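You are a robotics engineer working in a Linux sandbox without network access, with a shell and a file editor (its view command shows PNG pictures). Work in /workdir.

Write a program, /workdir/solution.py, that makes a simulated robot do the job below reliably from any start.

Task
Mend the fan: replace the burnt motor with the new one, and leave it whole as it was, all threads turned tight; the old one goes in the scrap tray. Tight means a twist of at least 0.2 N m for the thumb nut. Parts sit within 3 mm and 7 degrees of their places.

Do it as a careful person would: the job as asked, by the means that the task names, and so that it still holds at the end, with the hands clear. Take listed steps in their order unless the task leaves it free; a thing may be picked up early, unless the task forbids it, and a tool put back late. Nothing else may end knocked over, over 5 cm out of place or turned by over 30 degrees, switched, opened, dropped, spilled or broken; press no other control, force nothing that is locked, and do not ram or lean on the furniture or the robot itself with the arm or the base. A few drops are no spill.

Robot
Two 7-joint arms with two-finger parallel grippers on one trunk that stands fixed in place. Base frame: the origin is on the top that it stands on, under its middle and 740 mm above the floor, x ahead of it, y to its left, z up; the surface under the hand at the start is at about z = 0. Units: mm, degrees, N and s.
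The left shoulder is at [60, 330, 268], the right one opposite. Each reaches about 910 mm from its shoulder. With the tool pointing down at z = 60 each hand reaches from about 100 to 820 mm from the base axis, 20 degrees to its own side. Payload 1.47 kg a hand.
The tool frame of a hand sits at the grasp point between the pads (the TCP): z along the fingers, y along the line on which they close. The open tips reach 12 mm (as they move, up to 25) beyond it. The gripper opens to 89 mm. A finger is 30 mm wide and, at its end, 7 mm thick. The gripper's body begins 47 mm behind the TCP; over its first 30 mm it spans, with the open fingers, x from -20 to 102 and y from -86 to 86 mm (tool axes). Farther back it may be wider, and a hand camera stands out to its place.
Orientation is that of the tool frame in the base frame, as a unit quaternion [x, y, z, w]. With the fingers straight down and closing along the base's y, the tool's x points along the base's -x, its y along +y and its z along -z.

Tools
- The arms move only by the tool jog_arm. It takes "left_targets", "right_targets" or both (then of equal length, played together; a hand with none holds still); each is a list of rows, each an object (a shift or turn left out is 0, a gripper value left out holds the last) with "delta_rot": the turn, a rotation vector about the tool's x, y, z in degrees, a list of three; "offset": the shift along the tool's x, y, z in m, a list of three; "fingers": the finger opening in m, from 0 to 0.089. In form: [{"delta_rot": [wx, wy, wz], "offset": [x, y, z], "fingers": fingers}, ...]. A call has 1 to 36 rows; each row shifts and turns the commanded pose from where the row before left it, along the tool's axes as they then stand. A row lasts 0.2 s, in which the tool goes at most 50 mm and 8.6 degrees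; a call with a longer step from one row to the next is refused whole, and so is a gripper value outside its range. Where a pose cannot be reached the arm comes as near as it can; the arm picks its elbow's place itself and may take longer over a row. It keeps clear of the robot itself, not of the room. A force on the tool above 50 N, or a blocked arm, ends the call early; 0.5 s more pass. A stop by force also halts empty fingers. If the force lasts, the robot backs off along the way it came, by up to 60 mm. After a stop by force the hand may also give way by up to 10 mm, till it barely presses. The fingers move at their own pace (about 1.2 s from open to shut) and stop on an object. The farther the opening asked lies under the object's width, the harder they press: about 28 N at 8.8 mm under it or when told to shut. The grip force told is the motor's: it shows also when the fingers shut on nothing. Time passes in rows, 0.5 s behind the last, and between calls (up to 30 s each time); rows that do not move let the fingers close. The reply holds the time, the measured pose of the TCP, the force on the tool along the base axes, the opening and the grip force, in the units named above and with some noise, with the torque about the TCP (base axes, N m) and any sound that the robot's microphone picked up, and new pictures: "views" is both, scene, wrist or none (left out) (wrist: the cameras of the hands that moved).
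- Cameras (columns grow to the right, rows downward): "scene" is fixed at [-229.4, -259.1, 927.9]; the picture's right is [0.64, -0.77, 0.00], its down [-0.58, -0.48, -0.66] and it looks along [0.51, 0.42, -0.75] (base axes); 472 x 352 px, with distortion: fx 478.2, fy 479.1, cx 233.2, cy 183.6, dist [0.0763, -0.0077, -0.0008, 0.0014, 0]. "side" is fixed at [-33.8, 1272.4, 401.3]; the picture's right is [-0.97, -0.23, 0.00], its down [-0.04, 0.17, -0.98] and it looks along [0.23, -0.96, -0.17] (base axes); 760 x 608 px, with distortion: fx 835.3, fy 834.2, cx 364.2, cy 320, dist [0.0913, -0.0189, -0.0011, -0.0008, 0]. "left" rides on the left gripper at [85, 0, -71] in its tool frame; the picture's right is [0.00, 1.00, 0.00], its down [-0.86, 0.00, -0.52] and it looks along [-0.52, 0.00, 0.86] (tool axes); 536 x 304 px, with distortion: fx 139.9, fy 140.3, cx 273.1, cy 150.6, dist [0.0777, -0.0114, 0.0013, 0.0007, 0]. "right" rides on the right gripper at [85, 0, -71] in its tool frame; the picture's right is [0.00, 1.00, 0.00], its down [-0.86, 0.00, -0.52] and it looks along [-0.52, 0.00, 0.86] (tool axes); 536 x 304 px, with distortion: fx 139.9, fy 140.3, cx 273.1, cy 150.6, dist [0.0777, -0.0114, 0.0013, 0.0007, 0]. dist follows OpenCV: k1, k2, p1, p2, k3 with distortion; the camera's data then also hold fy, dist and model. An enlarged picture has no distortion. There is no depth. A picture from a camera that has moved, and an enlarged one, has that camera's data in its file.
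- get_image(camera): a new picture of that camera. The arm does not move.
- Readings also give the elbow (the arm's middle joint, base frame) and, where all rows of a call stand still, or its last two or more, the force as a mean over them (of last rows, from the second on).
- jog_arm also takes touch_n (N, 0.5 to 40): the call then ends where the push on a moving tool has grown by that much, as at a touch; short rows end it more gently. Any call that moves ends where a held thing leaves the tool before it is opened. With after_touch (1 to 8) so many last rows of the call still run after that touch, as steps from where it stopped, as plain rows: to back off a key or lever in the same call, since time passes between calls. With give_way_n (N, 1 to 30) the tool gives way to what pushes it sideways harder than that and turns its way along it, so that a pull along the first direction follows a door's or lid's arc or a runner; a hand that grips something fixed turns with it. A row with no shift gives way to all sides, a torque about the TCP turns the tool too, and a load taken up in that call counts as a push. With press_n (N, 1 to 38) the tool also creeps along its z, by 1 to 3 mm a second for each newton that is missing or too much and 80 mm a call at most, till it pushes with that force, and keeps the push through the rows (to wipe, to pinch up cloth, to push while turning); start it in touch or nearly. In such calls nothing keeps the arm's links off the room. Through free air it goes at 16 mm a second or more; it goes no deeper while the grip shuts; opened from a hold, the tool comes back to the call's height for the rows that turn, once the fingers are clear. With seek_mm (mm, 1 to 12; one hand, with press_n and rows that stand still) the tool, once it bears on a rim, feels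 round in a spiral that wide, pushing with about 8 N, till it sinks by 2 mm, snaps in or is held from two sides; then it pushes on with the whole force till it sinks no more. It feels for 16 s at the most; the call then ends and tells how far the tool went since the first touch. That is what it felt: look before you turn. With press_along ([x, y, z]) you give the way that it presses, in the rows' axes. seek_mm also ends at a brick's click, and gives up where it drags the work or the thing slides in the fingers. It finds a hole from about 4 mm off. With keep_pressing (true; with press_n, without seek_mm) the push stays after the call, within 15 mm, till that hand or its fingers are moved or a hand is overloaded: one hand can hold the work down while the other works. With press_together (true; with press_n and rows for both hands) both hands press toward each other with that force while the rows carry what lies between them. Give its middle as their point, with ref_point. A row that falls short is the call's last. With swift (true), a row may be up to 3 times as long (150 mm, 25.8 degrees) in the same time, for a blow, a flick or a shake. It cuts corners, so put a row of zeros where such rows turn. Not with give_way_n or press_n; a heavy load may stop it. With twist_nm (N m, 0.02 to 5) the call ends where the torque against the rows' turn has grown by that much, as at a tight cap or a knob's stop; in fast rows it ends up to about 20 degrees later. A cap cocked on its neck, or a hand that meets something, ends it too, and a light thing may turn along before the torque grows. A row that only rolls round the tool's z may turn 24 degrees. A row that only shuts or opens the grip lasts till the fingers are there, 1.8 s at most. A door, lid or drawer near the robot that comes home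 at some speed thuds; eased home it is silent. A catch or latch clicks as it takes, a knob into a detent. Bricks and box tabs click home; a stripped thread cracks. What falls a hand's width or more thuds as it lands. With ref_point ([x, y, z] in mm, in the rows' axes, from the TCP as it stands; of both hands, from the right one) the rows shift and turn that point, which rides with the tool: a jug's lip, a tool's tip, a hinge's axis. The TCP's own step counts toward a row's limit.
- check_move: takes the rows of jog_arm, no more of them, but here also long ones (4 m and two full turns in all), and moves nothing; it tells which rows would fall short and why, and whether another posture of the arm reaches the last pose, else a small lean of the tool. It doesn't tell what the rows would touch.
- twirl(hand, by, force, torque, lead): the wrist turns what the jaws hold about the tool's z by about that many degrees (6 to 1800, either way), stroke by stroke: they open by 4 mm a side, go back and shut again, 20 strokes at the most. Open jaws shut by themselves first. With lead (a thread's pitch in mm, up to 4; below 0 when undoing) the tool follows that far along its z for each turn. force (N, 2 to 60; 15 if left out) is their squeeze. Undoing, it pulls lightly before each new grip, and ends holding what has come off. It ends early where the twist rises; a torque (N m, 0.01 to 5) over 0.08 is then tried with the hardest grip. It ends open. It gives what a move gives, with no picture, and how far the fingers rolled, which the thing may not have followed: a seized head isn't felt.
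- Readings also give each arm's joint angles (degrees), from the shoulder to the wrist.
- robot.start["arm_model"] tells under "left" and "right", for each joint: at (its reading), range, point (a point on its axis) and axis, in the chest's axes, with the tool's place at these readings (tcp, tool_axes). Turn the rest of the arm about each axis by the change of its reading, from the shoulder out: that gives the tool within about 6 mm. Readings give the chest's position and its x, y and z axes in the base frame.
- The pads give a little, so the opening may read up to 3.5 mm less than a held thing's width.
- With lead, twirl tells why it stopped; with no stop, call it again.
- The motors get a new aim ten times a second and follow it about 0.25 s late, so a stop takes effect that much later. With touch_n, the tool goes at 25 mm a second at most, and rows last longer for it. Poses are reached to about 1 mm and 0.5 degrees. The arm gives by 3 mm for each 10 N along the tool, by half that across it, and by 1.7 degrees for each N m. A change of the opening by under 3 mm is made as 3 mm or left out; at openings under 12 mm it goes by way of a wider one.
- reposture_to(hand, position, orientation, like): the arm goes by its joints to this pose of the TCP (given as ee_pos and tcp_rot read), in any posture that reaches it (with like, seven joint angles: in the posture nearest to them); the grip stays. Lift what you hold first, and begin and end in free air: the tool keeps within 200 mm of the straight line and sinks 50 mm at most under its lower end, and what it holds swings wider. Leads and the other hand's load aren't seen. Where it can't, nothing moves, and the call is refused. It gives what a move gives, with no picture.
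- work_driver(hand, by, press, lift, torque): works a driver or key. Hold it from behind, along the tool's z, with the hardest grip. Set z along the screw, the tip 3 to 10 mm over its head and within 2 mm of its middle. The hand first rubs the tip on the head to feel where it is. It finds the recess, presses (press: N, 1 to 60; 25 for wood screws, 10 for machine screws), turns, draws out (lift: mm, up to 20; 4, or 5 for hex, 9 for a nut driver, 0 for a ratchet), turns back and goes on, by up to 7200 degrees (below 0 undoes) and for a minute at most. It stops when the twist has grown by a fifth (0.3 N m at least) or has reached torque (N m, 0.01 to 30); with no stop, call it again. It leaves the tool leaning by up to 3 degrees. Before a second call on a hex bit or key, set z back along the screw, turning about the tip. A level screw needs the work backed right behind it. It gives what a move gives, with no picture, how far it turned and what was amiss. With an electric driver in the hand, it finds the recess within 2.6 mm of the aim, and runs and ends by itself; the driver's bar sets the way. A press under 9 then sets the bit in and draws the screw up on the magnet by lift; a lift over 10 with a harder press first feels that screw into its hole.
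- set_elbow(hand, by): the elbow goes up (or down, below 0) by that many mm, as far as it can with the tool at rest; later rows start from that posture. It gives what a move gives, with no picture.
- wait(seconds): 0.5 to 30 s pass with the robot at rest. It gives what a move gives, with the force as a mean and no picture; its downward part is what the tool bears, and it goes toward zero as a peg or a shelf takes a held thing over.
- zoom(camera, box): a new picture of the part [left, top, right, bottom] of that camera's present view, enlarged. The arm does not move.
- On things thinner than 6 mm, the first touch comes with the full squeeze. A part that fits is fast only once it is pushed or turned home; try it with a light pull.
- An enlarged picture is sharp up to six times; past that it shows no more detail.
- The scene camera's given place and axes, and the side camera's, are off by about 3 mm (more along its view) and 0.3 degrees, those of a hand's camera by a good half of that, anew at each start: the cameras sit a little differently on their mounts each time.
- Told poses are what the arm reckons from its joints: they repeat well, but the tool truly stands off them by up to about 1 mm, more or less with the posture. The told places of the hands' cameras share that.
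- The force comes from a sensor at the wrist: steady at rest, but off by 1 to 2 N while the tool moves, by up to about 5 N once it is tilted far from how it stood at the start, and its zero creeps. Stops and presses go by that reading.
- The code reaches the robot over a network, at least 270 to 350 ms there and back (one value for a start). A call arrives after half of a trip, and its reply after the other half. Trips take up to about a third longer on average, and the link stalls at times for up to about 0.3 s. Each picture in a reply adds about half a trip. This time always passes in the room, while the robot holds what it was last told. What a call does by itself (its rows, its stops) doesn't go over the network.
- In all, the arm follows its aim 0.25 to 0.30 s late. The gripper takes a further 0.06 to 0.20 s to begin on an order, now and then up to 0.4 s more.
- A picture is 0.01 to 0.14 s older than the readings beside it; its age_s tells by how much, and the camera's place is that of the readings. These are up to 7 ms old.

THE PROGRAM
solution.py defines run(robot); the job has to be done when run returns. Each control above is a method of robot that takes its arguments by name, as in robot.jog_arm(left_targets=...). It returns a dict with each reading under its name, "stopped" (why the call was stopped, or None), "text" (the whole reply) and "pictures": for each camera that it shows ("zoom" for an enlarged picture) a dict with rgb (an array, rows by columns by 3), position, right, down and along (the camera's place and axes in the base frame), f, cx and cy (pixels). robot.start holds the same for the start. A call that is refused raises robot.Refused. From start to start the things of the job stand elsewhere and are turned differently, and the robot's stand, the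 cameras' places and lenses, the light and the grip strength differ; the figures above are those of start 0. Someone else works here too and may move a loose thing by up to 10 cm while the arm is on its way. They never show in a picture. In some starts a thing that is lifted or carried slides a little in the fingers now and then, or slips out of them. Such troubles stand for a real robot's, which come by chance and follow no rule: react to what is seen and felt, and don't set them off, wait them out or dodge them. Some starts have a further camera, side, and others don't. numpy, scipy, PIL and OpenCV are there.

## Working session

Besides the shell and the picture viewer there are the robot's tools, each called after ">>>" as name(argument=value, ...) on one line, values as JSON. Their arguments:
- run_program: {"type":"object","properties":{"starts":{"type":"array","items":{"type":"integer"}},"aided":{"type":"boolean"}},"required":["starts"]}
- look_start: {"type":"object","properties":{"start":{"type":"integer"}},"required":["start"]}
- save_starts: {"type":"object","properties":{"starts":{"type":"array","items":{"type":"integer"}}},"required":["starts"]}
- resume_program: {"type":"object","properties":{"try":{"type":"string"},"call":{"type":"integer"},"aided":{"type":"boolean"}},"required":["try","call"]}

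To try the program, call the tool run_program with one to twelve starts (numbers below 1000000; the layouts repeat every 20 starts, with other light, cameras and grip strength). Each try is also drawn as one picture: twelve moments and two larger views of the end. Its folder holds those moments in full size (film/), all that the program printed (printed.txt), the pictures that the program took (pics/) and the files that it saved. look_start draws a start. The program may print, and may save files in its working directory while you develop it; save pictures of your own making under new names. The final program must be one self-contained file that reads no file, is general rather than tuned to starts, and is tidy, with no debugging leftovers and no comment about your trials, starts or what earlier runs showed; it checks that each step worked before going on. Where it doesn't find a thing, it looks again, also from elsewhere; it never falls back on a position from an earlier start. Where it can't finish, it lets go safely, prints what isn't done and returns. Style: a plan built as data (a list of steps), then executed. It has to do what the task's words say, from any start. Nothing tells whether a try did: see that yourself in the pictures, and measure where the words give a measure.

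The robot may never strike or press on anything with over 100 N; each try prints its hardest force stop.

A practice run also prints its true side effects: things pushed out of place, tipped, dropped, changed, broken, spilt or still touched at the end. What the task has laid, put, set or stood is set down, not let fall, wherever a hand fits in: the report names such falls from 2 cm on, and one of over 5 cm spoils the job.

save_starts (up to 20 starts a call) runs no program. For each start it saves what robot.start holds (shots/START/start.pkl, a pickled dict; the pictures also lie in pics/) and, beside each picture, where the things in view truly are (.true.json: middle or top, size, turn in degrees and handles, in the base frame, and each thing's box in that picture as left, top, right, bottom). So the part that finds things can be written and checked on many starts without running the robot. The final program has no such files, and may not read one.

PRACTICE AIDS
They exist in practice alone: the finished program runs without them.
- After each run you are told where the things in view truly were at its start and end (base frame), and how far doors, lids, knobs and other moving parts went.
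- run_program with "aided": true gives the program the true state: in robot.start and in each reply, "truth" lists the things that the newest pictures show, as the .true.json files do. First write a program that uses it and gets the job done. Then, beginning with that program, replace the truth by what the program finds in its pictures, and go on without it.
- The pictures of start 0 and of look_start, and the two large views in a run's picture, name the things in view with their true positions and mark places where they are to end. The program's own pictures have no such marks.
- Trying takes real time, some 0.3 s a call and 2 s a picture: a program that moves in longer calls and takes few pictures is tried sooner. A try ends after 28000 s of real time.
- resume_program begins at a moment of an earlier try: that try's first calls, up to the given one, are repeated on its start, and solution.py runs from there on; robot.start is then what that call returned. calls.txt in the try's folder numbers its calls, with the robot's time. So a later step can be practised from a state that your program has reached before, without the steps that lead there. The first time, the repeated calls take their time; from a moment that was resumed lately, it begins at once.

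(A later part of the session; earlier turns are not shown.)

```bash
cd /workdir && cat build.sh && cat src/a_geometry.py src/b_shapes.py
```

```text
#!/bin/bash
# usage: build.sh [final | STEPS]
cd /workdir
cat src/[a-f]_*.py > solution.py
if [ "$1" != final ]; then [ -n "$1" ] && echo "STEPS = $1" >> solution.py; cat dev/harness.py >> solution.py; fi
python -m pyflakes solution.py 2>/dev/null | head; python -c "compile(open('solution.py').read(),'s','exec')"
"""Mend the fan: take it apart, swap the burnt motor for the new one and build it up again.

Everything is found with the hand cameras, by matching simple solid models of the parts to the
pictures.  Lengths are in mm, angles in degrees and forces in N; poses are in the base frame
unless said otherwise.  The job itself is the list PLAN at the end of this file.
"""
from dataclasses import dataclass
from functools import lru_cache
from itertools import islice, product
from operator import itemgetter

import cv2
import numpy as np
from scipy.ndimage import distance_transform_edt, maximum_filter1d
from scipy.spatial.transform import Rotation


# ------------------------------------------------------------------------------------ geometry

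def wrap(angle, period=360.0):
    return (angle + period / 2) % period - period / 2


def unit(vectors):
    return vectors / np.maximum(np.linalg.norm(vectors, axis=-1, keepdims=True), 1e-9)


def ramp(value, low, high):
    return np.clip((value - low) / (high - low), 0, 1)


def spin(*rotation_vector):
    return Rotation.from_rotvec(rotation_vector, degrees=True).as_matrix()


class Pose:
    """A place t and a turn R.  Multiplying chains two poses; calling one moves points."""

    def __init__(self, t=(0, 0, 0), R=np.eye(3)):
        self.t, self.R = np.array(t, float), R

    def __mul__(self, other):
        return Pose(self(other.t), self.R @ other.R)

    def __call__(self, points):
        return np.asarray(points, float) @ self.R.T + self.t

    @property
    def inverse(self):
        return Pose(-self.t @ self.R, self.R.T)

    @property
    def yaw(self):
        return np.degrees(np.arctan2(self.R[1, 0] - self.R[0, 1], self.R[0, 0] + self.R[1, 1]))

    @property
    def lean(self):
        return np.degrees(np.arccos(np.clip(self.R[2, 2], -1, 1)))

    def shifted(self, shift):
        return Pose(self.t + shift, self.R)

    def raised(self, height):
        return self.shifted([0, 0, height])

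    def at_height(self, z):
        return self.raised(z - self.t[2])

    def turn_to(self, other):
        """The rotation vector, in this pose's own axes, that turns it like the other."""
        return Rotation.from_matrix(self.R.T @ other.R).as_rotvec(degrees=True)

    def towards(self, other, share):
        return Pose(self.t + share * (other.t - self.t), self.R @ spin(*share * self.turn_to(other)))


def upright(x=0.0, y=0.0, z=0.0, yaw=0.0):
    return Pose([x, y, z], spin(0, 0, yaw))


def hand_down(point, yaw, tilt=0.0):
    """A tool pose with the fingers down and the camera on the side that yaw points to.

    A positive tilt leans the hand away from the camera's side, so that the camera rises.
    """
    return Pose(point, spin(0, 0, yaw) @ np.diag([1.0, -1, -1]) @ spin(0, tilt, 0))


def circle(radius, z, x=0.0, y=0.0, count=24):
    angles = np.linspace(0, 2 * np.pi, count + 1)
    return np.stack([x + radius * np.cos(angles), y + radius * np.sin(angles), z + 0 * angles], 1)


def rectangle(x0, x1, y0, y1, z):
    return np.array([[x0, y0, z], [x1, y0, z], [x1, y1, z], [x0, y1, z], [x0, y0, z]], float)


def along(line, spacing):
    """Evenly spread points on a line of corners, and the line's direction at each."""
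    line = np.asarray(line, float)
    steps = np.diff(line, axis=0)
    run = np.r_[0, np.cumsum(np.linalg.norm(steps, axis=1))]
    count = int(run[-1] / spacing + 0.77)
    at = (np.arange(count) + 0.5) * run[-1] / max(count, 1)
    piece = np.searchsorted(run, at) - 1
    directions = unit(steps[piece])
    return line[piece] + directions * (at - run[piece])[:, None], directions


def dots(line, spacing):
    return along(line, spacing)[0]


def around(points, count):
    """The points repeated count times round the z axis."""
    return [upright(yaw=360 * k / count)(points) for k in range(count)]


class Shape:
    """A body made of upright cylinders (x, y, radius, z0, z1) and boxes (x0, x1, y0, y1, z0, z1).

    Further edges come as lines of corners, and thin rods as (line, radius).  Colours names
    points at which a picture should show a colour.  The body looks the same again after a
    turn by period about its z axis.
    """

    def __init__(self, cylinders=(), boxes=(), lines=(), rods=(), colours=None, period=360, spacing=3.0):
        self.cylinders = np.array(cylinders, float).reshape(-1, 5)
        self.boxes = np.array(boxes, float).reshape(-1, 3, 2)
        self.colours = {name: np.vstack(points) for name, points in (colours or {}).items()}
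        self.period = period
        lines, rods = list(lines), list(rods)
        for x, y, radius, z0, z1 in cylinders:
            lines += [circle(radius, z, x, y, 60) for z in (z0, z1)]
            rods.append(([[x, y, z0], [x, y, z1]], radius))
        for x0, x1, y0, y1, z0, z1 in boxes:
            lines += [rectangle(x0, x1, y0, y1, z) for z in (z0, z1)]
            lines += [[[x, y, z0], [x, y, z1]] for x in (x0, x1) for y in (y0, y1)]
        edges = [(line, 0) for line in lines] + [(line, side * radius) for line, radius in rods for side in (-1, 1)]
        samples = [(*along(line, spacing), offset) for line, offset in edges]
        self.points = np.vstack([points for points, _, _ in samples])
        self.tangents = np.vstack([tangents for _, tangents, _ in samples])
        self.offsets = np.hstack([np.full(len(points), offset) for points, _, offset in samples])
        self.low, self.high = self.points.min(0), self.points.max(0)
        self.middle = (self.low + self.high) / 2
        self.size = np.linalg.norm(self.points - self.middle, axis=1).max()
        self.radius = np.linalg.norm(self.points[:, :2], axis=1).max()

    def outline(self, eye):
        """The edge points as they lie when seen from eye."""
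        return self.points + self.offsets[:, None] * unit(np.cross(self.tangents, eye - self.points))

    def hides(self, points, eye, skin=0.25):
        """Which points cannot be seen from eye, because the body is in the way."""
        start, ray = points[:, None], (eye - points)[:, None] + 1e-7
        ends = (self.boxes + [skin, -skin] - start[..., None]) / ray[..., None]
        boxed = np.maximum(ends.min(-1).max(-1), 0) < np.minimum(ends.max(-1).min(-1), 1)
        ends = (self.cylinders[:, 3:] + [skin, -skin] - start[..., 2:]) / ray[..., 2:]
        off, flat = start[..., :2] - self.cylinders[:, :2], ray[..., :2]
        speed = (flat ** 2).sum(-1)
        nearest = -(off * flat).sum(-1) / speed
        half = np.sqrt(np.maximum(0, nearest ** 2 - ((off ** 2).sum(-1) - (self.cylinders[:, 2] - skin) ** 2) / speed))
        enter = np.maximum(np.maximum(nearest - half, ends.min(-1)), 0)
        leave = np.minimum(np.minimum(nearest + half, ends.max(-1)), 1)
        return boxed.any(1) | (enter < leave).any(1)

    def distance(self, points):
        """How far each of the points is from the body."""
        at = points[..., None, :]
        outside = np.maximum(0, np.maximum(self.boxes[..., 0] - at, at - self.boxes[..., 1]))
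        across = np.linalg.norm(at[..., :2] - self.cylinders[:, :2], axis=-1) - self.cylinders[:, 2]
        beyond = np.maximum(self.cylinders[:, 3] - at[..., 2], at[..., 2] - self.cylinders[:, 4])
        return np.minimum(np.linalg.norm(outside, axis=-1).min(-1, initial=np.inf),
                          np.hypot(np.maximum(across, 0), np.maximum(beyond, 0)).min(-1, initial=np.inf))


def gap(movers, obstacles, enough=25.0):
    """The least distance between two lists of (shape, pose), told only up to enough."""
    least = enough
    for pair in product(movers, obstacles):
        for (solid, place), (other, other_place) in (pair, pair[::-1]):
            if np.linalg.norm(place(solid.middle) - other_place(other.middle)) < solid.size + other.size + least:
                points = (place.inverse * other_place)(other.points)
                near = ((points > solid.low - least) & (points < solid.high + least)).all(1)
                least = solid.distance(points[near]).min(initial=least)
    return least


# -------------------------------------------------------------------------------------- shapes
# Each shape has its origin under its axis.  The motor's coil lies towards x, in the fan too.

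CORNERS = list(product((-70, 70), repeat=2))
STUDS = (-54, 54)
BLADE = [(9.2, 1.8, 15.1), (24.5, 5.4, 15.1), (42.2, 12.2, 15.5), (50.9, 10.7, 15.5), (55.2, 1.5, 15.2),
         (54.4, -9.6, 8.1), (51.3, -19.5, 2.1), (44.2, -27.4, 1.4), (34.5, -27.3, 1.2), (18.8, -15.9, 1.0),
         (6.9, -6.4, 0.9)]

FRAME = Shape(
    cylinders=[(x, y, *part) for x, y in CORNERS for part in ((5.35, 6, 98), (3, 98, 105))]
    + [(0, y, *part) for y in STUDS for part in ((5.8, 6, 49), (3, 49, 65))] + [(0, 0, 13, 6, 12)],
    boxes=[(-83.8, 83.8, -83.8, 83.8, 0, 5.6)],
    colours={"solid": [dots(rectangle(-79, 79, -79, 79, 6), 20), circle(35, 6, count=6)],
             "mat": [dots(rectangle(-91, 91, -91, 91, 6), 23)]},
    period=90, spacing=4)
GUARD = Shape(
    cylinders=[(x, y, 7.35, 0, 12.1) for x, y in CORNERS] + [(0, 0, 15.9, 8.9, 24.6)],
    rods=[(circle(radius, 10.6, count=60), 1.3) for radius in (28, 41, 54, 67)]
    + [(spoke, 2.55) for spoke in around([[12, 12, 10.6], [64, 64, 10.6]], 4)],
    colours={"solid": [circle(4, 12, x, y, 4) for x, y in CORNERS] + [circle(12, 24, count=8)],
             "mat": [circle(84, 12, count=4), circle(47, 12, count=4)] + around([[84, 56, 12], [56, 84, 12]], 4)},
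    period=90, spacing=4)
WHEEL = Shape(
    cylinders=[(0, 0, 8.95, 0, 29.4)], lines=around(BLADE, 5),
    colours={"solid": around([[22, -5, 9], [40, 6, 9], [50, 0, 9], [47, -16, 9], [37, -19, 9]], 5),
             "mat": around([[42, 22, 9], [62, 0, 9], [59, -17, 9]], 5)},
    period=72, spacing=2.5)
NUT = Shape(
    cylinders=[(0, 0, 12.45, 6.4, 16.5)], lines=[circle(3.3, 16.5), circle(1, 0)],
    colours={"brass": [circle(9, 16, count=10)], "mat": [circle(17, 16, count=10)]},
    period=1, spacing=1.5)
BRIDGE = Shape(
    boxes=[(-16.7, 16.7, -65.6, 65.6, 9.9, 12.5), (-16.7, -15.3, -59, 59, 0, 9.9), (15.3, 16.7, -59, 59, 0, 9.9)],
    lines=[circle(10.4, 12.5)] + [circle(3.65, 12.5, 0, y) for y in STUDS],
    colours={"solid": [dots(rectangle(-13, 13, -62, 62, 12), 13)], "mat": [dots(rectangle(-22, 22, -71, 71, 12), 15)]},
    period=180, spacing=2.5)
GROMMET = Shape(
    cylinders=[(0, 0, 12.3, 0, 10.2), (0, 0, 9.5, 10.2, 14.8)], lines=[circle(7.5, 14.8)],
    colours={"dark": [circle(10, 10, count=10)], "mat": [circle(17, 10, count=10)]},
    period=1, spacing=1.5)
BURNT_MOTOR, NEW_MOTOR = (Shape(
    cylinders=[(0, 0, 10.85, 23.9, 30.2), (0, 0, 7, 30.2, 37.3), (0, 0, 1.9, 37.3, 81.3)],
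    boxes=[(-21.4, 42.4, -23, 23, 9.8, 23.9), (23.9, 47.9, -15.9, 15.9, 1, 34.4)],
    colours={coil: [dots(rectangle(27, 45, -12, 12, 34), 8)], "solid": [dots(rectangle(-17, 20, -19, 19, 24), 12)],
             "mat": [dots(rectangle(-28, 58, -30, 30, 24), 15)]},
    spacing=2.5) for coil in ("dark", "blue"))
TRAY = Shape(
    boxes=[(x - 1.1, x + 1.1, -69, 69, 0, 33) for x in (-63, 63)] + [(-62, 62, -73, 73, 0, 3.5)]
    + [(-58, 58, y - 1.1, y + 1.1, 0, 33) for y in (-73.5, 73.5)],
    colours={"red": [dots(rectangle(-58, 58, -68, 68, 33), 18)], "mat": [dots(rectangle(-72, 72, -82, 82, 33), 20)]},
    period=180, spacing=6)
LEAFLET = Shape(
    boxes=[(0.575 * z - 97, 97, -212, 212, z, z + 22) for z in range(0, 264, 22)],
    colours={"solid": [dots([[-91, -205, 10], [-91, 205, 10]], 25)]
             + [[[0.575 * z - 97, y, z] for y in (-203, 203)] for z in (10, 60, 60, 120, 120)],
             "mat": [dots([[-105, -205, 0], [-105, 205, 0]], 25)]
             + [[[0.575 * z - 97, y, z] for y in (-222, 222)] for z in (10, 60, 60, 120, 120)]},
    spacing=25)
COLUMNS = Shape(cylinders=[(60, y, *part) for y in (-330, 330) for part in ((65, 0, 20), (48, 20, 330))], spacing=20)
MAST = Shape(
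    cylinders=[(0, 0, 52, 0, 70)],
    boxes=[(-40, 75, -32, 32, 65, 115)] + [(-z / 4 - 20, 45 - z / 4, -25, 25, z, z + 100) for z in range(110, 800, 100)],
    spacing=20)


@lru_cache(maxsize=None)
def gripper(opening):
    """The fingers and the gripper's body, in the tool frame."""
    tip = np.interp(opening, [0, 24, 50, 70, 89], [24, 25, 22.8, 18.5, 12.2])
    finger = [(15.5, 7, tip - 8, tip), (15.5, 13, -18, tip - 8), (8, 24, -30, -12), (8, 52, -50, -28)]
    return Shape(boxes=[(-24, 37, -51, 51, -150, -47)]
                 + [(-half, half, *sorted((side * opening / 2, side * (opening / 2 + thick))), z0, z1)
                    for half, thick, z0, z1 in finger for side in (-1, 1)], spacing=8)


WRIST = Shape(cylinders=[(0, 0, 52, -300, -150)], boxes=[(76, 108, -14, 14, -98, -63), (37, 92, -10, 10, -150, -85)],
              spacing=15)


@dataclass
class Handling:
    """How a part is held and fitted."""
    width: float                # of the part between the fingers
    tips: tuple                 # where the finger tips go, as (x, z) on the part
    lead: float                 # how far above its seat it can first meet the fan
    turns: tuple = tuple(range(0, 360, 30))     # the yaws that the hand may have on the part
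    tilts: tuple = (0,)
    squeeze: float = 0.0        # the opening asked when gripping

    @property
    def opening(self):
        return self.width + 12

    def grips(self):
        """The poses that the part may have in the tool frame."""
        back = Pose([0, 0, -gripper(round(self.width)).high[2]])
        return [(hand_down([self.tips[0], 0, self.tips[1]], turn, tilt) * back).inverse
                for turn in self.turns for tilt in self.tilts]


@dataclass(eq=False)
class Thing:
    name: str
    shape: Shape
    handling: Handling = None
    seat: Pose = None           # its place in the fan, in the frame's axes
    pose: Pose = None
    place: str = "table"        # or "fan", "hand", "tray" or "lost"
    tight: bool = False         # the fan has to be held down to get it off


def list_things():
    motor = Handling(46, (14, 15), 10, turns=(0, 180), tilts=(0, -20, 20))
    nut = Handling(24.8, (0, 6), 14)
    things = [
        Thing("frame", FRAME), Thing("tray", TRAY), Thing("leaflet", LEAFLET),
        Thing("new motor", NEW_MOTOR, motor, upright(z=6)),
        Thing("burnt motor", BURNT_MOTOR, motor, upright(z=6), place="fan"),
        Thing("grommet", GROMMET, Handling(24.8, (0, 2), 50, squeeze=19), upright(z=38), place="fan"),
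        Thing("bridge", BRIDGE, Handling(34, (0, 5), 48, turns=(-90, 90)), upright(z=40), place="fan"),
        Thing("first nut", NUT, nut, upright(0, STUDS[0], 52), place="fan"),
        Thing("second nut", NUT, nut, upright(0, STUDS[1], 52), place="fan"),
        Thing("wheel", WHEEL, Handling(18, (0, 19.5), 19), upright(z=70), place="fan"),
        Thing("guard", GUARD, Handling(32, (0, 14), 9), upright(z=98), place="fan", tight=True)]
    return {thing.name: thing for thing in things}
```

```bash
cd /workdir && cat src/c_vision.py src/d_arm.py
```

```text
# -------------------------------------------------------------------------------------- vision

class View:
    """A picture with its camera.  Mount corrects the camera's told place (mm) and turn (degrees)."""

    def __init__(self, picture, mount=np.zeros(6), fingers=()):
        self.told = Pose(picture["position"], np.array([picture[k] for k in ("right", "down", "along")], float).T)
        self.focal = np.array([picture["f"], picture.get("fy") or picture["f"]])
        self.centre = np.array([picture["cx"], picture["cy"]])
        self.distortion = picture.get("dist")
        self.rgb = np.asarray(picture["rgb"], np.float32)
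        self.fingers = list(fingers)
        self.remount(mount)
        smooth = cv2.GaussianBlur(np.sqrt(self.rgb + 6), (0, 0), 0.9)
        self.slopes = [cv2.Sobel(smooth, -1, 1, 0) / 8, cv2.Sobel(smooth, -1, 0, 1) / 8]
        self.grain = max(0.04, float(np.median(np.linalg.norm(self.slopes[0], axis=2))))

    def remount(self, mount):
        self.camera = self.told * Pose(mount[:3], spin(*mount[3:]))
        self.eye = self.camera.t

    def project(self, points):
        local = self.camera.inverse(points)
        depth = np.maximum(local[..., 2], 1.0)
        x, y = local[..., 0] / depth, local[..., 1] / depth
        if self.distortion is not None:
            k1, k2, p1, p2 = self.distortion[:4]
            r2 = np.minimum(x * x + y * y, 5.0)
            gain = 1 + k1 * r2 + k2 * r2 * r2
            x, y = (x * gain + 2 * p1 * x * y + p2 * (r2 + 2 * x * x),
                    y * gain + 2 * p2 * x * y + p1 * (r2 + 2 * y * y))
        return np.stack([x, y], -1) * self.focal + self.centre

    def shows(self, pixels):
        return ((pixels > 2) & (pixels < np.array(self.rgb.shape[1::-1]) - 3)).all(-1)

    @staticmethod
    def sample(image, pixels, outside=0.0):
        return cv2.remap(image, pixels.astype(np.float32), None, cv2.INTER_LINEAR, borderValue=outside)

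    @lru_cache(maxsize=12)
    def colour(self, name):
        """How surely each pixel has the named colour, from 0 to 1; shadows hardly change it."""
        r, g, b = np.log(cv2.GaussianBlur(self.rgb, (0, 0), 0.8) + 8).transpose(2, 0, 1)
        mat = ramp(2 * g - r - b, 0.12, 0.22) * ramp(g - r, 0.0, 0.08)
        if name == "dark":
            return (1 - mat) * ramp(np.percentile(g, 70) - g, 0.5, 0.9).astype(np.float32)
        return {"mat": mat,
                "blue": ramp(b - r, 0.2, 0.45) * ramp(b - g, 0.06, 0.2),
                "red": ramp(r - g, 0.6, 1.0),
                "brass": ramp(np.minimum(r, g) - b, 0.2, 0.45) * ramp(g - r, -0.6, -0.4)}[name]

    def edges(self, shape, pose, others=()):
        """The visible edge points of a shape, their pixels, their normals in the picture, and
        by how many pixels each edge moves along its normal for a mm along each base axis."""
        points, tangents = pose(shape.outline(pose.inverse(self.eye))), shape.tangents @ pose.R.T
        pixels = self.project(points)
        seen = self.shows(pixels)
        for body, place in [(shape, pose), *others, *self.fingers]:
            seen[seen] = ~body.hides(place.inverse(points[seen]), place.inverse(self.eye))
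        points, pixels = points[seen], pixels[seen]
        normals = unit(self.project(points + 0.1 * tangents[seen]) - pixels)[:, ::-1] * [1, -1]
        gains = [((self.project(points + 0.1 * axis) - pixels) * normals).sum(1) * 10 for axis in np.eye(3)]
        return points, pixels, normals, np.stack(gains, 1)

    def profiles(self, pixels, normals, reach):
        """The strength, from 0 to 1, of edges with these normals, up to reach pixels to each side."""
        if not len(pixels):
            return np.zeros((0, 2 * reach + 1))
        track = pixels[:, None] + np.arange(-reach, reach + 1)[:, None] * normals[:, None]
        by_x, by_y = (self.sample(slope, track) for slope in self.slopes)
        nx, ny = normals[:, 0, None, None], normals[:, 1, None, None]
        strength = np.linalg.norm(by_x * nx + by_y * ny, axis=2) - 0.5 * np.linalg.norm(by_y * nx - by_x * ny, axis=2)
        strength = np.maximum(0, strength - self.grain)
        return strength / (strength + 0.25 + 2 * self.grain)

    def nearest_edges(self, pixels, normals, reach=4):
        """How far along its normal the likeliest edge lies from each pixel, and its weight."""
        profiles = self.profiles(pixels, normals, reach + 1)
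        before, here, after = profiles[:, :-2], profiles[:, 1:-1], profiles[:, 2:]
        offsets = np.arange(-reach, reach + 1) + (after - before) / np.maximum(4 * here - 2 * (before + after), 1e-6)
        weights = np.where((here > before) & (here >= after), here ** 2 / (1 + (offsets / (reach / 3)) ** 2) ** 2, 0)
        best = np.arange(len(pixels)), weights.argmax(1)
        return np.clip(offsets[best], -reach, reach), weights[best]


def moved(pose, change, pivot):
    """The pose shifted by change[:3] and turned about pivot by change[3:], both in base axes."""
    turn = spin(*change[3:])
    return Pose(pivot + change[:3] + turn @ (pose.t - pivot), turn @ pose.R)


def leverage(points, gains, pivot):
    """Pixels of edge movement for each mm of shift and each degree of turn about pivot."""
    return np.hstack([gains, np.radians(np.cross(points - pivot, gains))])


def fit(view, shape, guess, play, others=(), axes=np.eye(3)):
    """Lay a shape on the picture's edges.  Play is how far it may shift along and turn about the
    given axes from the guess.  Returns its pose and how well the edges agree, from 0 to 1."""
    pose, pivot = guess, guess(shape.middle)
    scale = np.kron(np.eye(2), axes) * play
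    trials = np.random.default_rng(0).uniform(-1, 1, (2500, 6))
    trials[0] = state = np.zeros(6)
    for spread in (1, 0.5, 0.2):
        points, pixels, normals, gains = view.edges(shape, pose, others)
        if len(points) < 12:
            return guess, 0.0
        shifts = spread * trials @ (leverage(points, gains, pivot) @ scale).T
        reach = int(min(np.abs(shifts).max(), 90)) + 1
        profiles = maximum_filter1d(view.profiles(pixels, normals, reach), 1 + 2 * int(shifts.std() / 6), axis=1)
        hits = profiles[np.arange(len(points)), np.clip(np.rint(shifts).astype(int), -reach, reach) + reach]
        scores = hits.mean(1) * (1 - 0.04 * ((state + spread * trials) ** 2)[:, np.nonzero(play)[0]].mean(1))
        state = state + spread * trials[scores.argmax()]
        pose = moved(guess, scale @ state, pivot)
    for reach in (6, 5, 4, 4, 3, 3):
        points, pixels, normals, gains = view.edges(shape, pose, others)
        offsets, weights = view.nearest_edges(pixels, normals, reach)
        rows = leverage(points, gains, pivot) @ scale
        weighted = rows.T * weights * 60 / max(len(points), 60)
        state = state + np.linalg.solve(weighted @ rows + np.eye(6), weighted @ offsets - state)
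        pose = moved(guess, scale @ state, pivot)
    return pose, agreement(view, shape, pose, others)


def agreement(view, shape, pose, others=()):
    """The share of a shape's visible edges that the picture has in the same place."""
    _, pixels, normals, _ = view.edges(shape, pose, others)
    return float(np.sum(ramp(view.nearest_edges(pixels, normals)[1], 0.02, 0.1)) / max(len(pixels), 20))


def likeness(view, shape, pose):
    """How well a picture has the colours of a shape that stands on the bare mat, from 0 to 1."""
    score = 1.0
    for name, points in shape.colours.items():
        found = view.sample(view.colour("mat" if name == "solid" else name), view.project(pose(points))[None]).mean()
        score *= 1 - found if name == "solid" else found
    return float(score)


def calibrate(views, shape, pose):
    """Work out a hand camera's mount from views of one thing that stands on the table.
    Returns the mount and the thing's pose."""
    doubt = np.array([2, 2, 2, 0.2, 0.2, 0.2, 50, 50, 0.3, 0.05, 0.05, 20])
    starts = [fit(view, shape, pose, [5, 5, 0, 0, 0, 2])[0] for view in views]
    state = np.zeros(12)
    for round_ in range(10):
        normal, pull = np.eye(12), -state
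        place = moved(pose, (doubt * state)[6:], pose.t)
        for view, start in zip(views, starts):
            matched = start if round_ == 0 else place
            points, pixels, normals, gains = view.edges(shape, matched)
            offsets, weights = view.nearest_edges(pixels, normals)
            offsets = offsets + ((points - place(matched.inverse(points))) * gains).sum(1)
            by_camera = -leverage(points, gains, view.eye) @ np.kron(np.eye(2), view.camera.R)
            rows = np.hstack([by_camera, leverage(points, gains, pose.t)]) * doubt
            weighted = rows.T * weights * 100 / max(len(points), 100)
            normal, pull = normal + weighted @ rows, pull + weighted @ offsets
        state = state + np.linalg.solve(normal, pull)
        for view in views:
            view.remount((doubt * state)[:6])
    return (doubt * state)[:6], moved(pose, (doubt * state)[6:], pose.t)


class Chart:
    """The colours that some views show, laid out on a grid over the table at any height."""

    def __init__(self, views, low, high, cell):
        self.views, self.low, self.cell, self.layers = views, np.array(low, float), cell, {}
        axes = [np.arange(a, b, cell) for a, b in zip(low, high)]
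        self.grid = np.stack(np.meshgrid(*axes, indexing="ij"), -1)

    def layer(self, name, z):
        """Bare mat counts where any view shows it, behind or under a cell; 'solid' is where
        none shows it behind.  Unseen cells are 0."""
        if (name, z) not in self.layers:
            points = np.dstack([self.grid, np.full(self.grid.shape[:2], z)])
            colour = "mat" if name == "solid" else name
            found = np.max([v.sample(v.colour(colour), v.project(points), -1.0) for v in self.views], 0)
            found = np.where(found < 0, 0, 1 - found if name == "solid" else found)
            self.layers[name, z] = np.maximum(found, self.layer(name, 0)) if name == "mat" and z else found
        return self.layers[name, z]

    def lookup(self, layer, points):
        cells = np.clip(np.rint((points[:, :2] - self.low) / self.cell).astype(int), 0, np.array(layer.shape) - 1)
        return layer[tuple(cells.T)]

    def search(self, shape, z=0.0, count=3):
        """The likeliest poses of a shape that stands upright at height z, as (score, pose)."""
        margin = int(max(np.abs(p[:, :2]).max() for p in shape.colours.values()) * 1.5 / self.cell) + 1
        rows, columns = self.grid.shape[:2]
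        padded = {(name, h): np.pad(self.layer(name, z + h), margin)
                  for name, points in shape.colours.items() for h in set(points[:, 2])}
        best, best_yaw = np.zeros((2, rows, columns))
        for yaw in np.arange(0, shape.period, max(3.0, np.degrees(1.5 * self.cell / shape.radius))):
            score = 1.0
            for name, points in shape.colours.items():
                cells = margin + np.rint(upright(yaw=yaw)(points)[:, :2] / self.cell).astype(int)
                score = score * sum(padded[name, h][i:i + rows, j:j + columns]
                                    for (i, j), h in zip(cells, points[:, 2])) / len(points)
            best_yaw[score > best] = yaw
            best = np.maximum(best, score)
        best, found = cv2.GaussianBlur(best, (0, 0), 1.0), []
        for _ in range(count):
            cell = np.unravel_index(best.argmax(), best.shape)
            found.append((float(best[cell]), upright(*self.grid[cell], z, best_yaw[cell])))
            best[np.linalg.norm(self.grid - self.grid[cell], axis=2) < shape.radius] = 0
        return found


# ---------------------------------------------------------------------------------------- arms

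class Trouble(Exception):
    """A step did not go as planned."""


class Slipped(Trouble):
    """The part has left the fingers."""


class Moved(Trouble):
    """A thing is no longer where it was seen."""


class Link:
    """The robot and its latest readings."""

    def __init__(self, robot):
        self.robot, self.readings = robot, dict(robot.start)

    def call(self, control, **arguments):
        try:
            reply = getattr(self.robot, control)(**arguments)
        except self.robot.Refused as refusal:
            raise Trouble(f"{control} was refused: {refusal}") from refusal
        self.readings.update(reply)
        return reply


class Arm:
    GIVE = np.array([0.15, 0.15, 0.3])      # mm for each newton, along the tool's axes

    def __init__(self, link, side):
        start = link.robot.start
        self.link, self.side, self.outward = link, side, 1 if side == "left" else -1
        model, chest = start["arm_model"][side], Pose(start["chest position"], np.array(start["chest axes"]).T)
        self.zero, self.limits = np.array(model["at"]), np.array(model["range"])
        self.pivots, self.axes = chest(model["point"]), unit(np.array(model["axis"]) @ chest.R.T)
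        self.tool = chest * Pose(model["tcp"], np.array(model["tool_axes"]).T)
        self.shoulder = self.pivots[0]
        self.lens = View(start["pictures"][side], fingers=[(gripper(round(self.opening)), self.pose)])
        self.lens_tool = self.pose
        self.mount = np.zeros(6)
        self.aim = self.pose
        self.load = self.grip = None        # the thing held, and its pose in the tool frame
        self.flipped = False                # the wrist is to be turned over, to reach close to the shoulder
        self.resting, self.rest_posture = False, self.joints
        self.station = self.joints, self.pose       # where it stays while the other arm works
        self.way_back = []                  # while it holds the fan down: the poses by which it came

    def read(self, name):
        return np.array(self.link.readings[f"{self.side}_{name}"], float)

    @property
    def pose(self):
        return Pose(self.read("ee_pos"), Rotation.from_quat(self.read("tcp_rot")).as_matrix())

    @property
    def joints(self):
        return self.read("joint angles")

    @property
    def force(self):
        return self.read("contact_force")

    @property
    def opening(self):
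        return float(self.read("grip_width"))

    def holds(self, thing):
        wide_enough = self.opening > 0.6 * thing.handling.width
        return wide_enough and self.opening < thing.handling.width + 4 and self.read("gripper_force") > 3

    def bodies(self, pose, opening=None):
        """The hand, with what it carries, as (shape, pose) for a pose of the tool."""
        hand = [(gripper(round(self.opening if opening is None else opening)), pose), (WRIST, pose)]
        return hand + ([(self.load.shape, pose * self.grip)] if self.load else [])

    # Kinematics: each of these works on many postures at once.

    def forward(self, joints):
        """The joints' places and axes, and the tool's place and turn."""
        R, t = np.tile(np.eye(3), (len(joints), 1, 1)), np.zeros((len(joints), 3))
        places, axes = [], []
        for pivot, axis, angles in zip(self.pivots, self.axes, (joints - self.zero).T):
            places.append(R @ pivot + t)
            axes.append(R @ axis)
            turn = Rotation.from_rotvec(axes[-1] * angles[:, None], degrees=True).as_matrix()
            R, t = turn @ R, np.einsum("nij,nj->ni", turn, t - places[-1]) + places[-1]
        return np.stack(places, 1), np.stack(axes, 1), R @ self.tool.t + t, R @ self.tool.R

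    def solve(self, joints, goal, free=np.ones(7)):
        """Bring the tool to goal by the least joint movement; also tells which postures get there."""
        for _ in range(20):
            places, axes, t, R = self.forward(joints)
            error = np.hstack([goal.t - t, 250 * Rotation.from_matrix(goal.R @ R.transpose(0, 2, 1)).as_rotvec()])
            reached = np.linalg.norm(error, axis=1) < 1.5
            if reached.all():
                break
            J = np.concatenate([np.cross(axes, t[:, None] - places), 250 * axes], 2) * free[:, None]
            step = (J @ np.linalg.solve(J.transpose(0, 2, 1) @ J + 100 * np.eye(6), error[..., None]))[..., 0]
            joints = joints + np.degrees(step / np.maximum(1, np.abs(step).max(1, keepdims=True) / 0.35))
        return joints, reached

    def postures(self, goal, flipped):
        """Postures that reach goal, with the elbow swung to either side."""
        rolls = (0,) if goal.lean > 165 else (-70, 0, 70)
        seeds = [(-10, 150, roll - 180 * side, -45) for roll in rolls for side in (-1, 1)] if flipped else \
            [(-20, 130, roll, 60) for roll in rolls]
        joints = np.array([[0, lift, swing, bend, roll, pitch, 0.0]
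                           for lift, bend, roll, pitch in seeds for swing in range(-75, 76, 15)])
        _, axes, t, _ = self.forward(joints)
        bearings = [np.arctan2(p[..., 1] - self.shoulder[1], p[..., 0] - self.shoulder[0]) for p in (goal.t, t)]
        joints[:, 0] = np.degrees(bearings[0] - bearings[1]) * axes[:, 0, 2]
        _, axes, _, R = self.forward(joints)
        roll = R.transpose(0, 2, 1) @ goal.R
        joints[:, 6] = (np.degrees(np.arctan2(roll[:, 1, 0] - roll[:, 0, 1], roll[:, 0, 0] + roll[:, 1, 1]))
                        * (axes[:, 6] * R[:, :, 2]).sum(1))
        joints, reached = self.solve(joints, goal, free=np.array([1, 1, 0, 1, 1, 1, 1]))
        joints = wrap(joints[reached] - self.limits.mean(1)) + self.limits.mean(1)
        return joints[(joints[:, 5] < 0) == flipped]

    def tool_poses(self, joints):
        return [Pose(t, R) for t, R in zip(*self.forward(joints)[2:])]

    def skeleton(self, joints):
        """Points along the upper arm, the forearm and the hand."""
        places, _, t, _ = self.forward(joints)
        corners = [places[:, 1], places[:, 3], places[:, 5], places[:, 6], t]
        return np.stack([a + (b - a) * share for a, b in zip(corners, corners[1:]) for share in (0.5, 1)], 1)

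    # Moves

    def command(self, control, **arguments):
        """A call that moves this arm; checks afterwards that the load is still there."""
        self.resting = False
        reply = self.link.call(control, **arguments)
        if reply["stopped"]:
            self.take_aim()
        if self.load and not self.holds(self.load):
            thing, self.load = self.load, None
            thing.place, thing.pose = "lost", upright(*self.pose.t[:2], 0, thing.pose.yaw)
            raise Slipped(f"the {thing.name} slipped out of the fingers")
        return reply

    def take_aim(self):
        pose = self.pose
        self.aim = pose.shifted(-pose.R @ (self.GIVE * (self.force @ pose.R)))

    def jog(self, rows, **options):
        return self.command("jog_arm", **{f"{self.side}_targets": rows}, **options)

    @staticmethod
    def rows(start, goal, step):
        count = int(max(np.linalg.norm(goal.t - start.t) / step, np.linalg.norm(start.turn_to(goal)) / 8)) + 1
        poses = [start.towards(goal, k / count) for k in range(count + 1)]
        return [{"offset": (a.inverse(b.t) / 1000).tolist(), "delta_rot": a.turn_to(b).tolist()}
                for a, b in zip(poses, poses[1:])]

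    def move(self, goal, step=40.0, touch=None, opening=None):
        """Go in a straight line.  With touch, stop at that force and tell whether it was felt."""
        rows = self.rows(self.aim, goal, step)
        if opening is not None:
            rows[0]["fingers"] = opening / 1000
        self.aim = goal
        for first in range(0, len(rows), 36):
            stopped = self.jog(rows[first:first + 36], **({"touch_n": touch} if touch else {}))["stopped"]
            if stopped and touch and "as much as was asked" in stopped:
                return True
            if stopped:
                raise Trouble(f"the {self.side} arm was stopped: {stopped}")
        return False

    def settle(self, goal, within=1.0, opening=None):
        """Go to a pose in free air and correct what is left."""
        self.move(goal, opening=opening)
        for _ in range(2):
            if np.linalg.norm(self.pose.t - goal.t) < within and np.linalg.norm(self.pose.turn_to(goal)) < 0.6:
                return
            self.aim = self.pose
            self.move(goal)
        if np.linalg.norm(self.pose.t - goal.t) > within + 2:
            raise Trouble(f"the {self.side} hand did not get to its place")

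    def can_move(self, goal):
        rows = self.rows(self.aim, goal, 30)[:36]
        return "fall short" not in self.link.call("check_move", **{f"{self.side}_targets": rows})["text"]

    def swing(self, goal, joints):
        """Go to a pose by the joints."""
        self.aim, start = goal, self.aim
        try:
            stopped = self.command("reposture_to", hand=self.side, position=goal.t.tolist(), like=joints.tolist(),
                                   orientation=Rotation.from_matrix(goal.R).as_quat().tolist())["stopped"]
        except Trouble:
            self.take_aim()
            raise
        if stopped:
            raise Trouble(f"the {self.side} arm was stopped: {stopped}")

    def set_fingers(self, opening):
        if abs(opening - self.opening) > 2:
            self.jog([{"fingers": opening / 1000}, {}])

    def push(self, force, rounds=5, until=None):
        """Bear on what the hand touches till the force on the tool is this one (base axes).
        Ends early, and says so, when the sound named by until is heard."""
        for _ in range(rounds):
            missing = force - self.force
            if np.linalg.norm(missing) < 1 + 0.05 * np.linalg.norm(force):
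                break
            self.move(self.aim.shifted(-self.aim.R @ (0.9 * self.GIVE * (missing @ self.aim.R))), step=2.5)
            if until and until in self.link.readings["text"]:
                return True
        return False

    def twirl(self, **options):
        reply = self.link.call("twirl", hand=self.side, **options)
        self.take_aim()
        return reply

    def look(self, points=None, margin=0.0):
        """A picture from this hand, enlarged to the points and margin mm round them."""
        if points is None:
            picture = self.link.call("get_image", camera=self.side)["pictures"][self.side]
        else:
            points = np.vstack([points + [x, y, 0] for x, y in product((-margin, margin), repeat=2)])
            pixels = self.lens.project((self.lens_tool * self.pose.inverse)(points))
            full = np.array(self.lens.rgb.shape[1::-1])
            low, high = np.clip(pixels.min(0), 0, full), np.clip(pixels.max(0), 0, full)
            size = np.clip(high - low, full / 6, full)
            low = np.clip((low + high - size) / 2, 0, full - size)
            box = [int(edge) for edge in (*low, *(low + size))]
            picture = self.link.call("zoom", camera=self.side, box=box)["pictures"]["zoom"]
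        return View(picture, self.mount, [(gripper(round(self.opening)), self.pose)])
```

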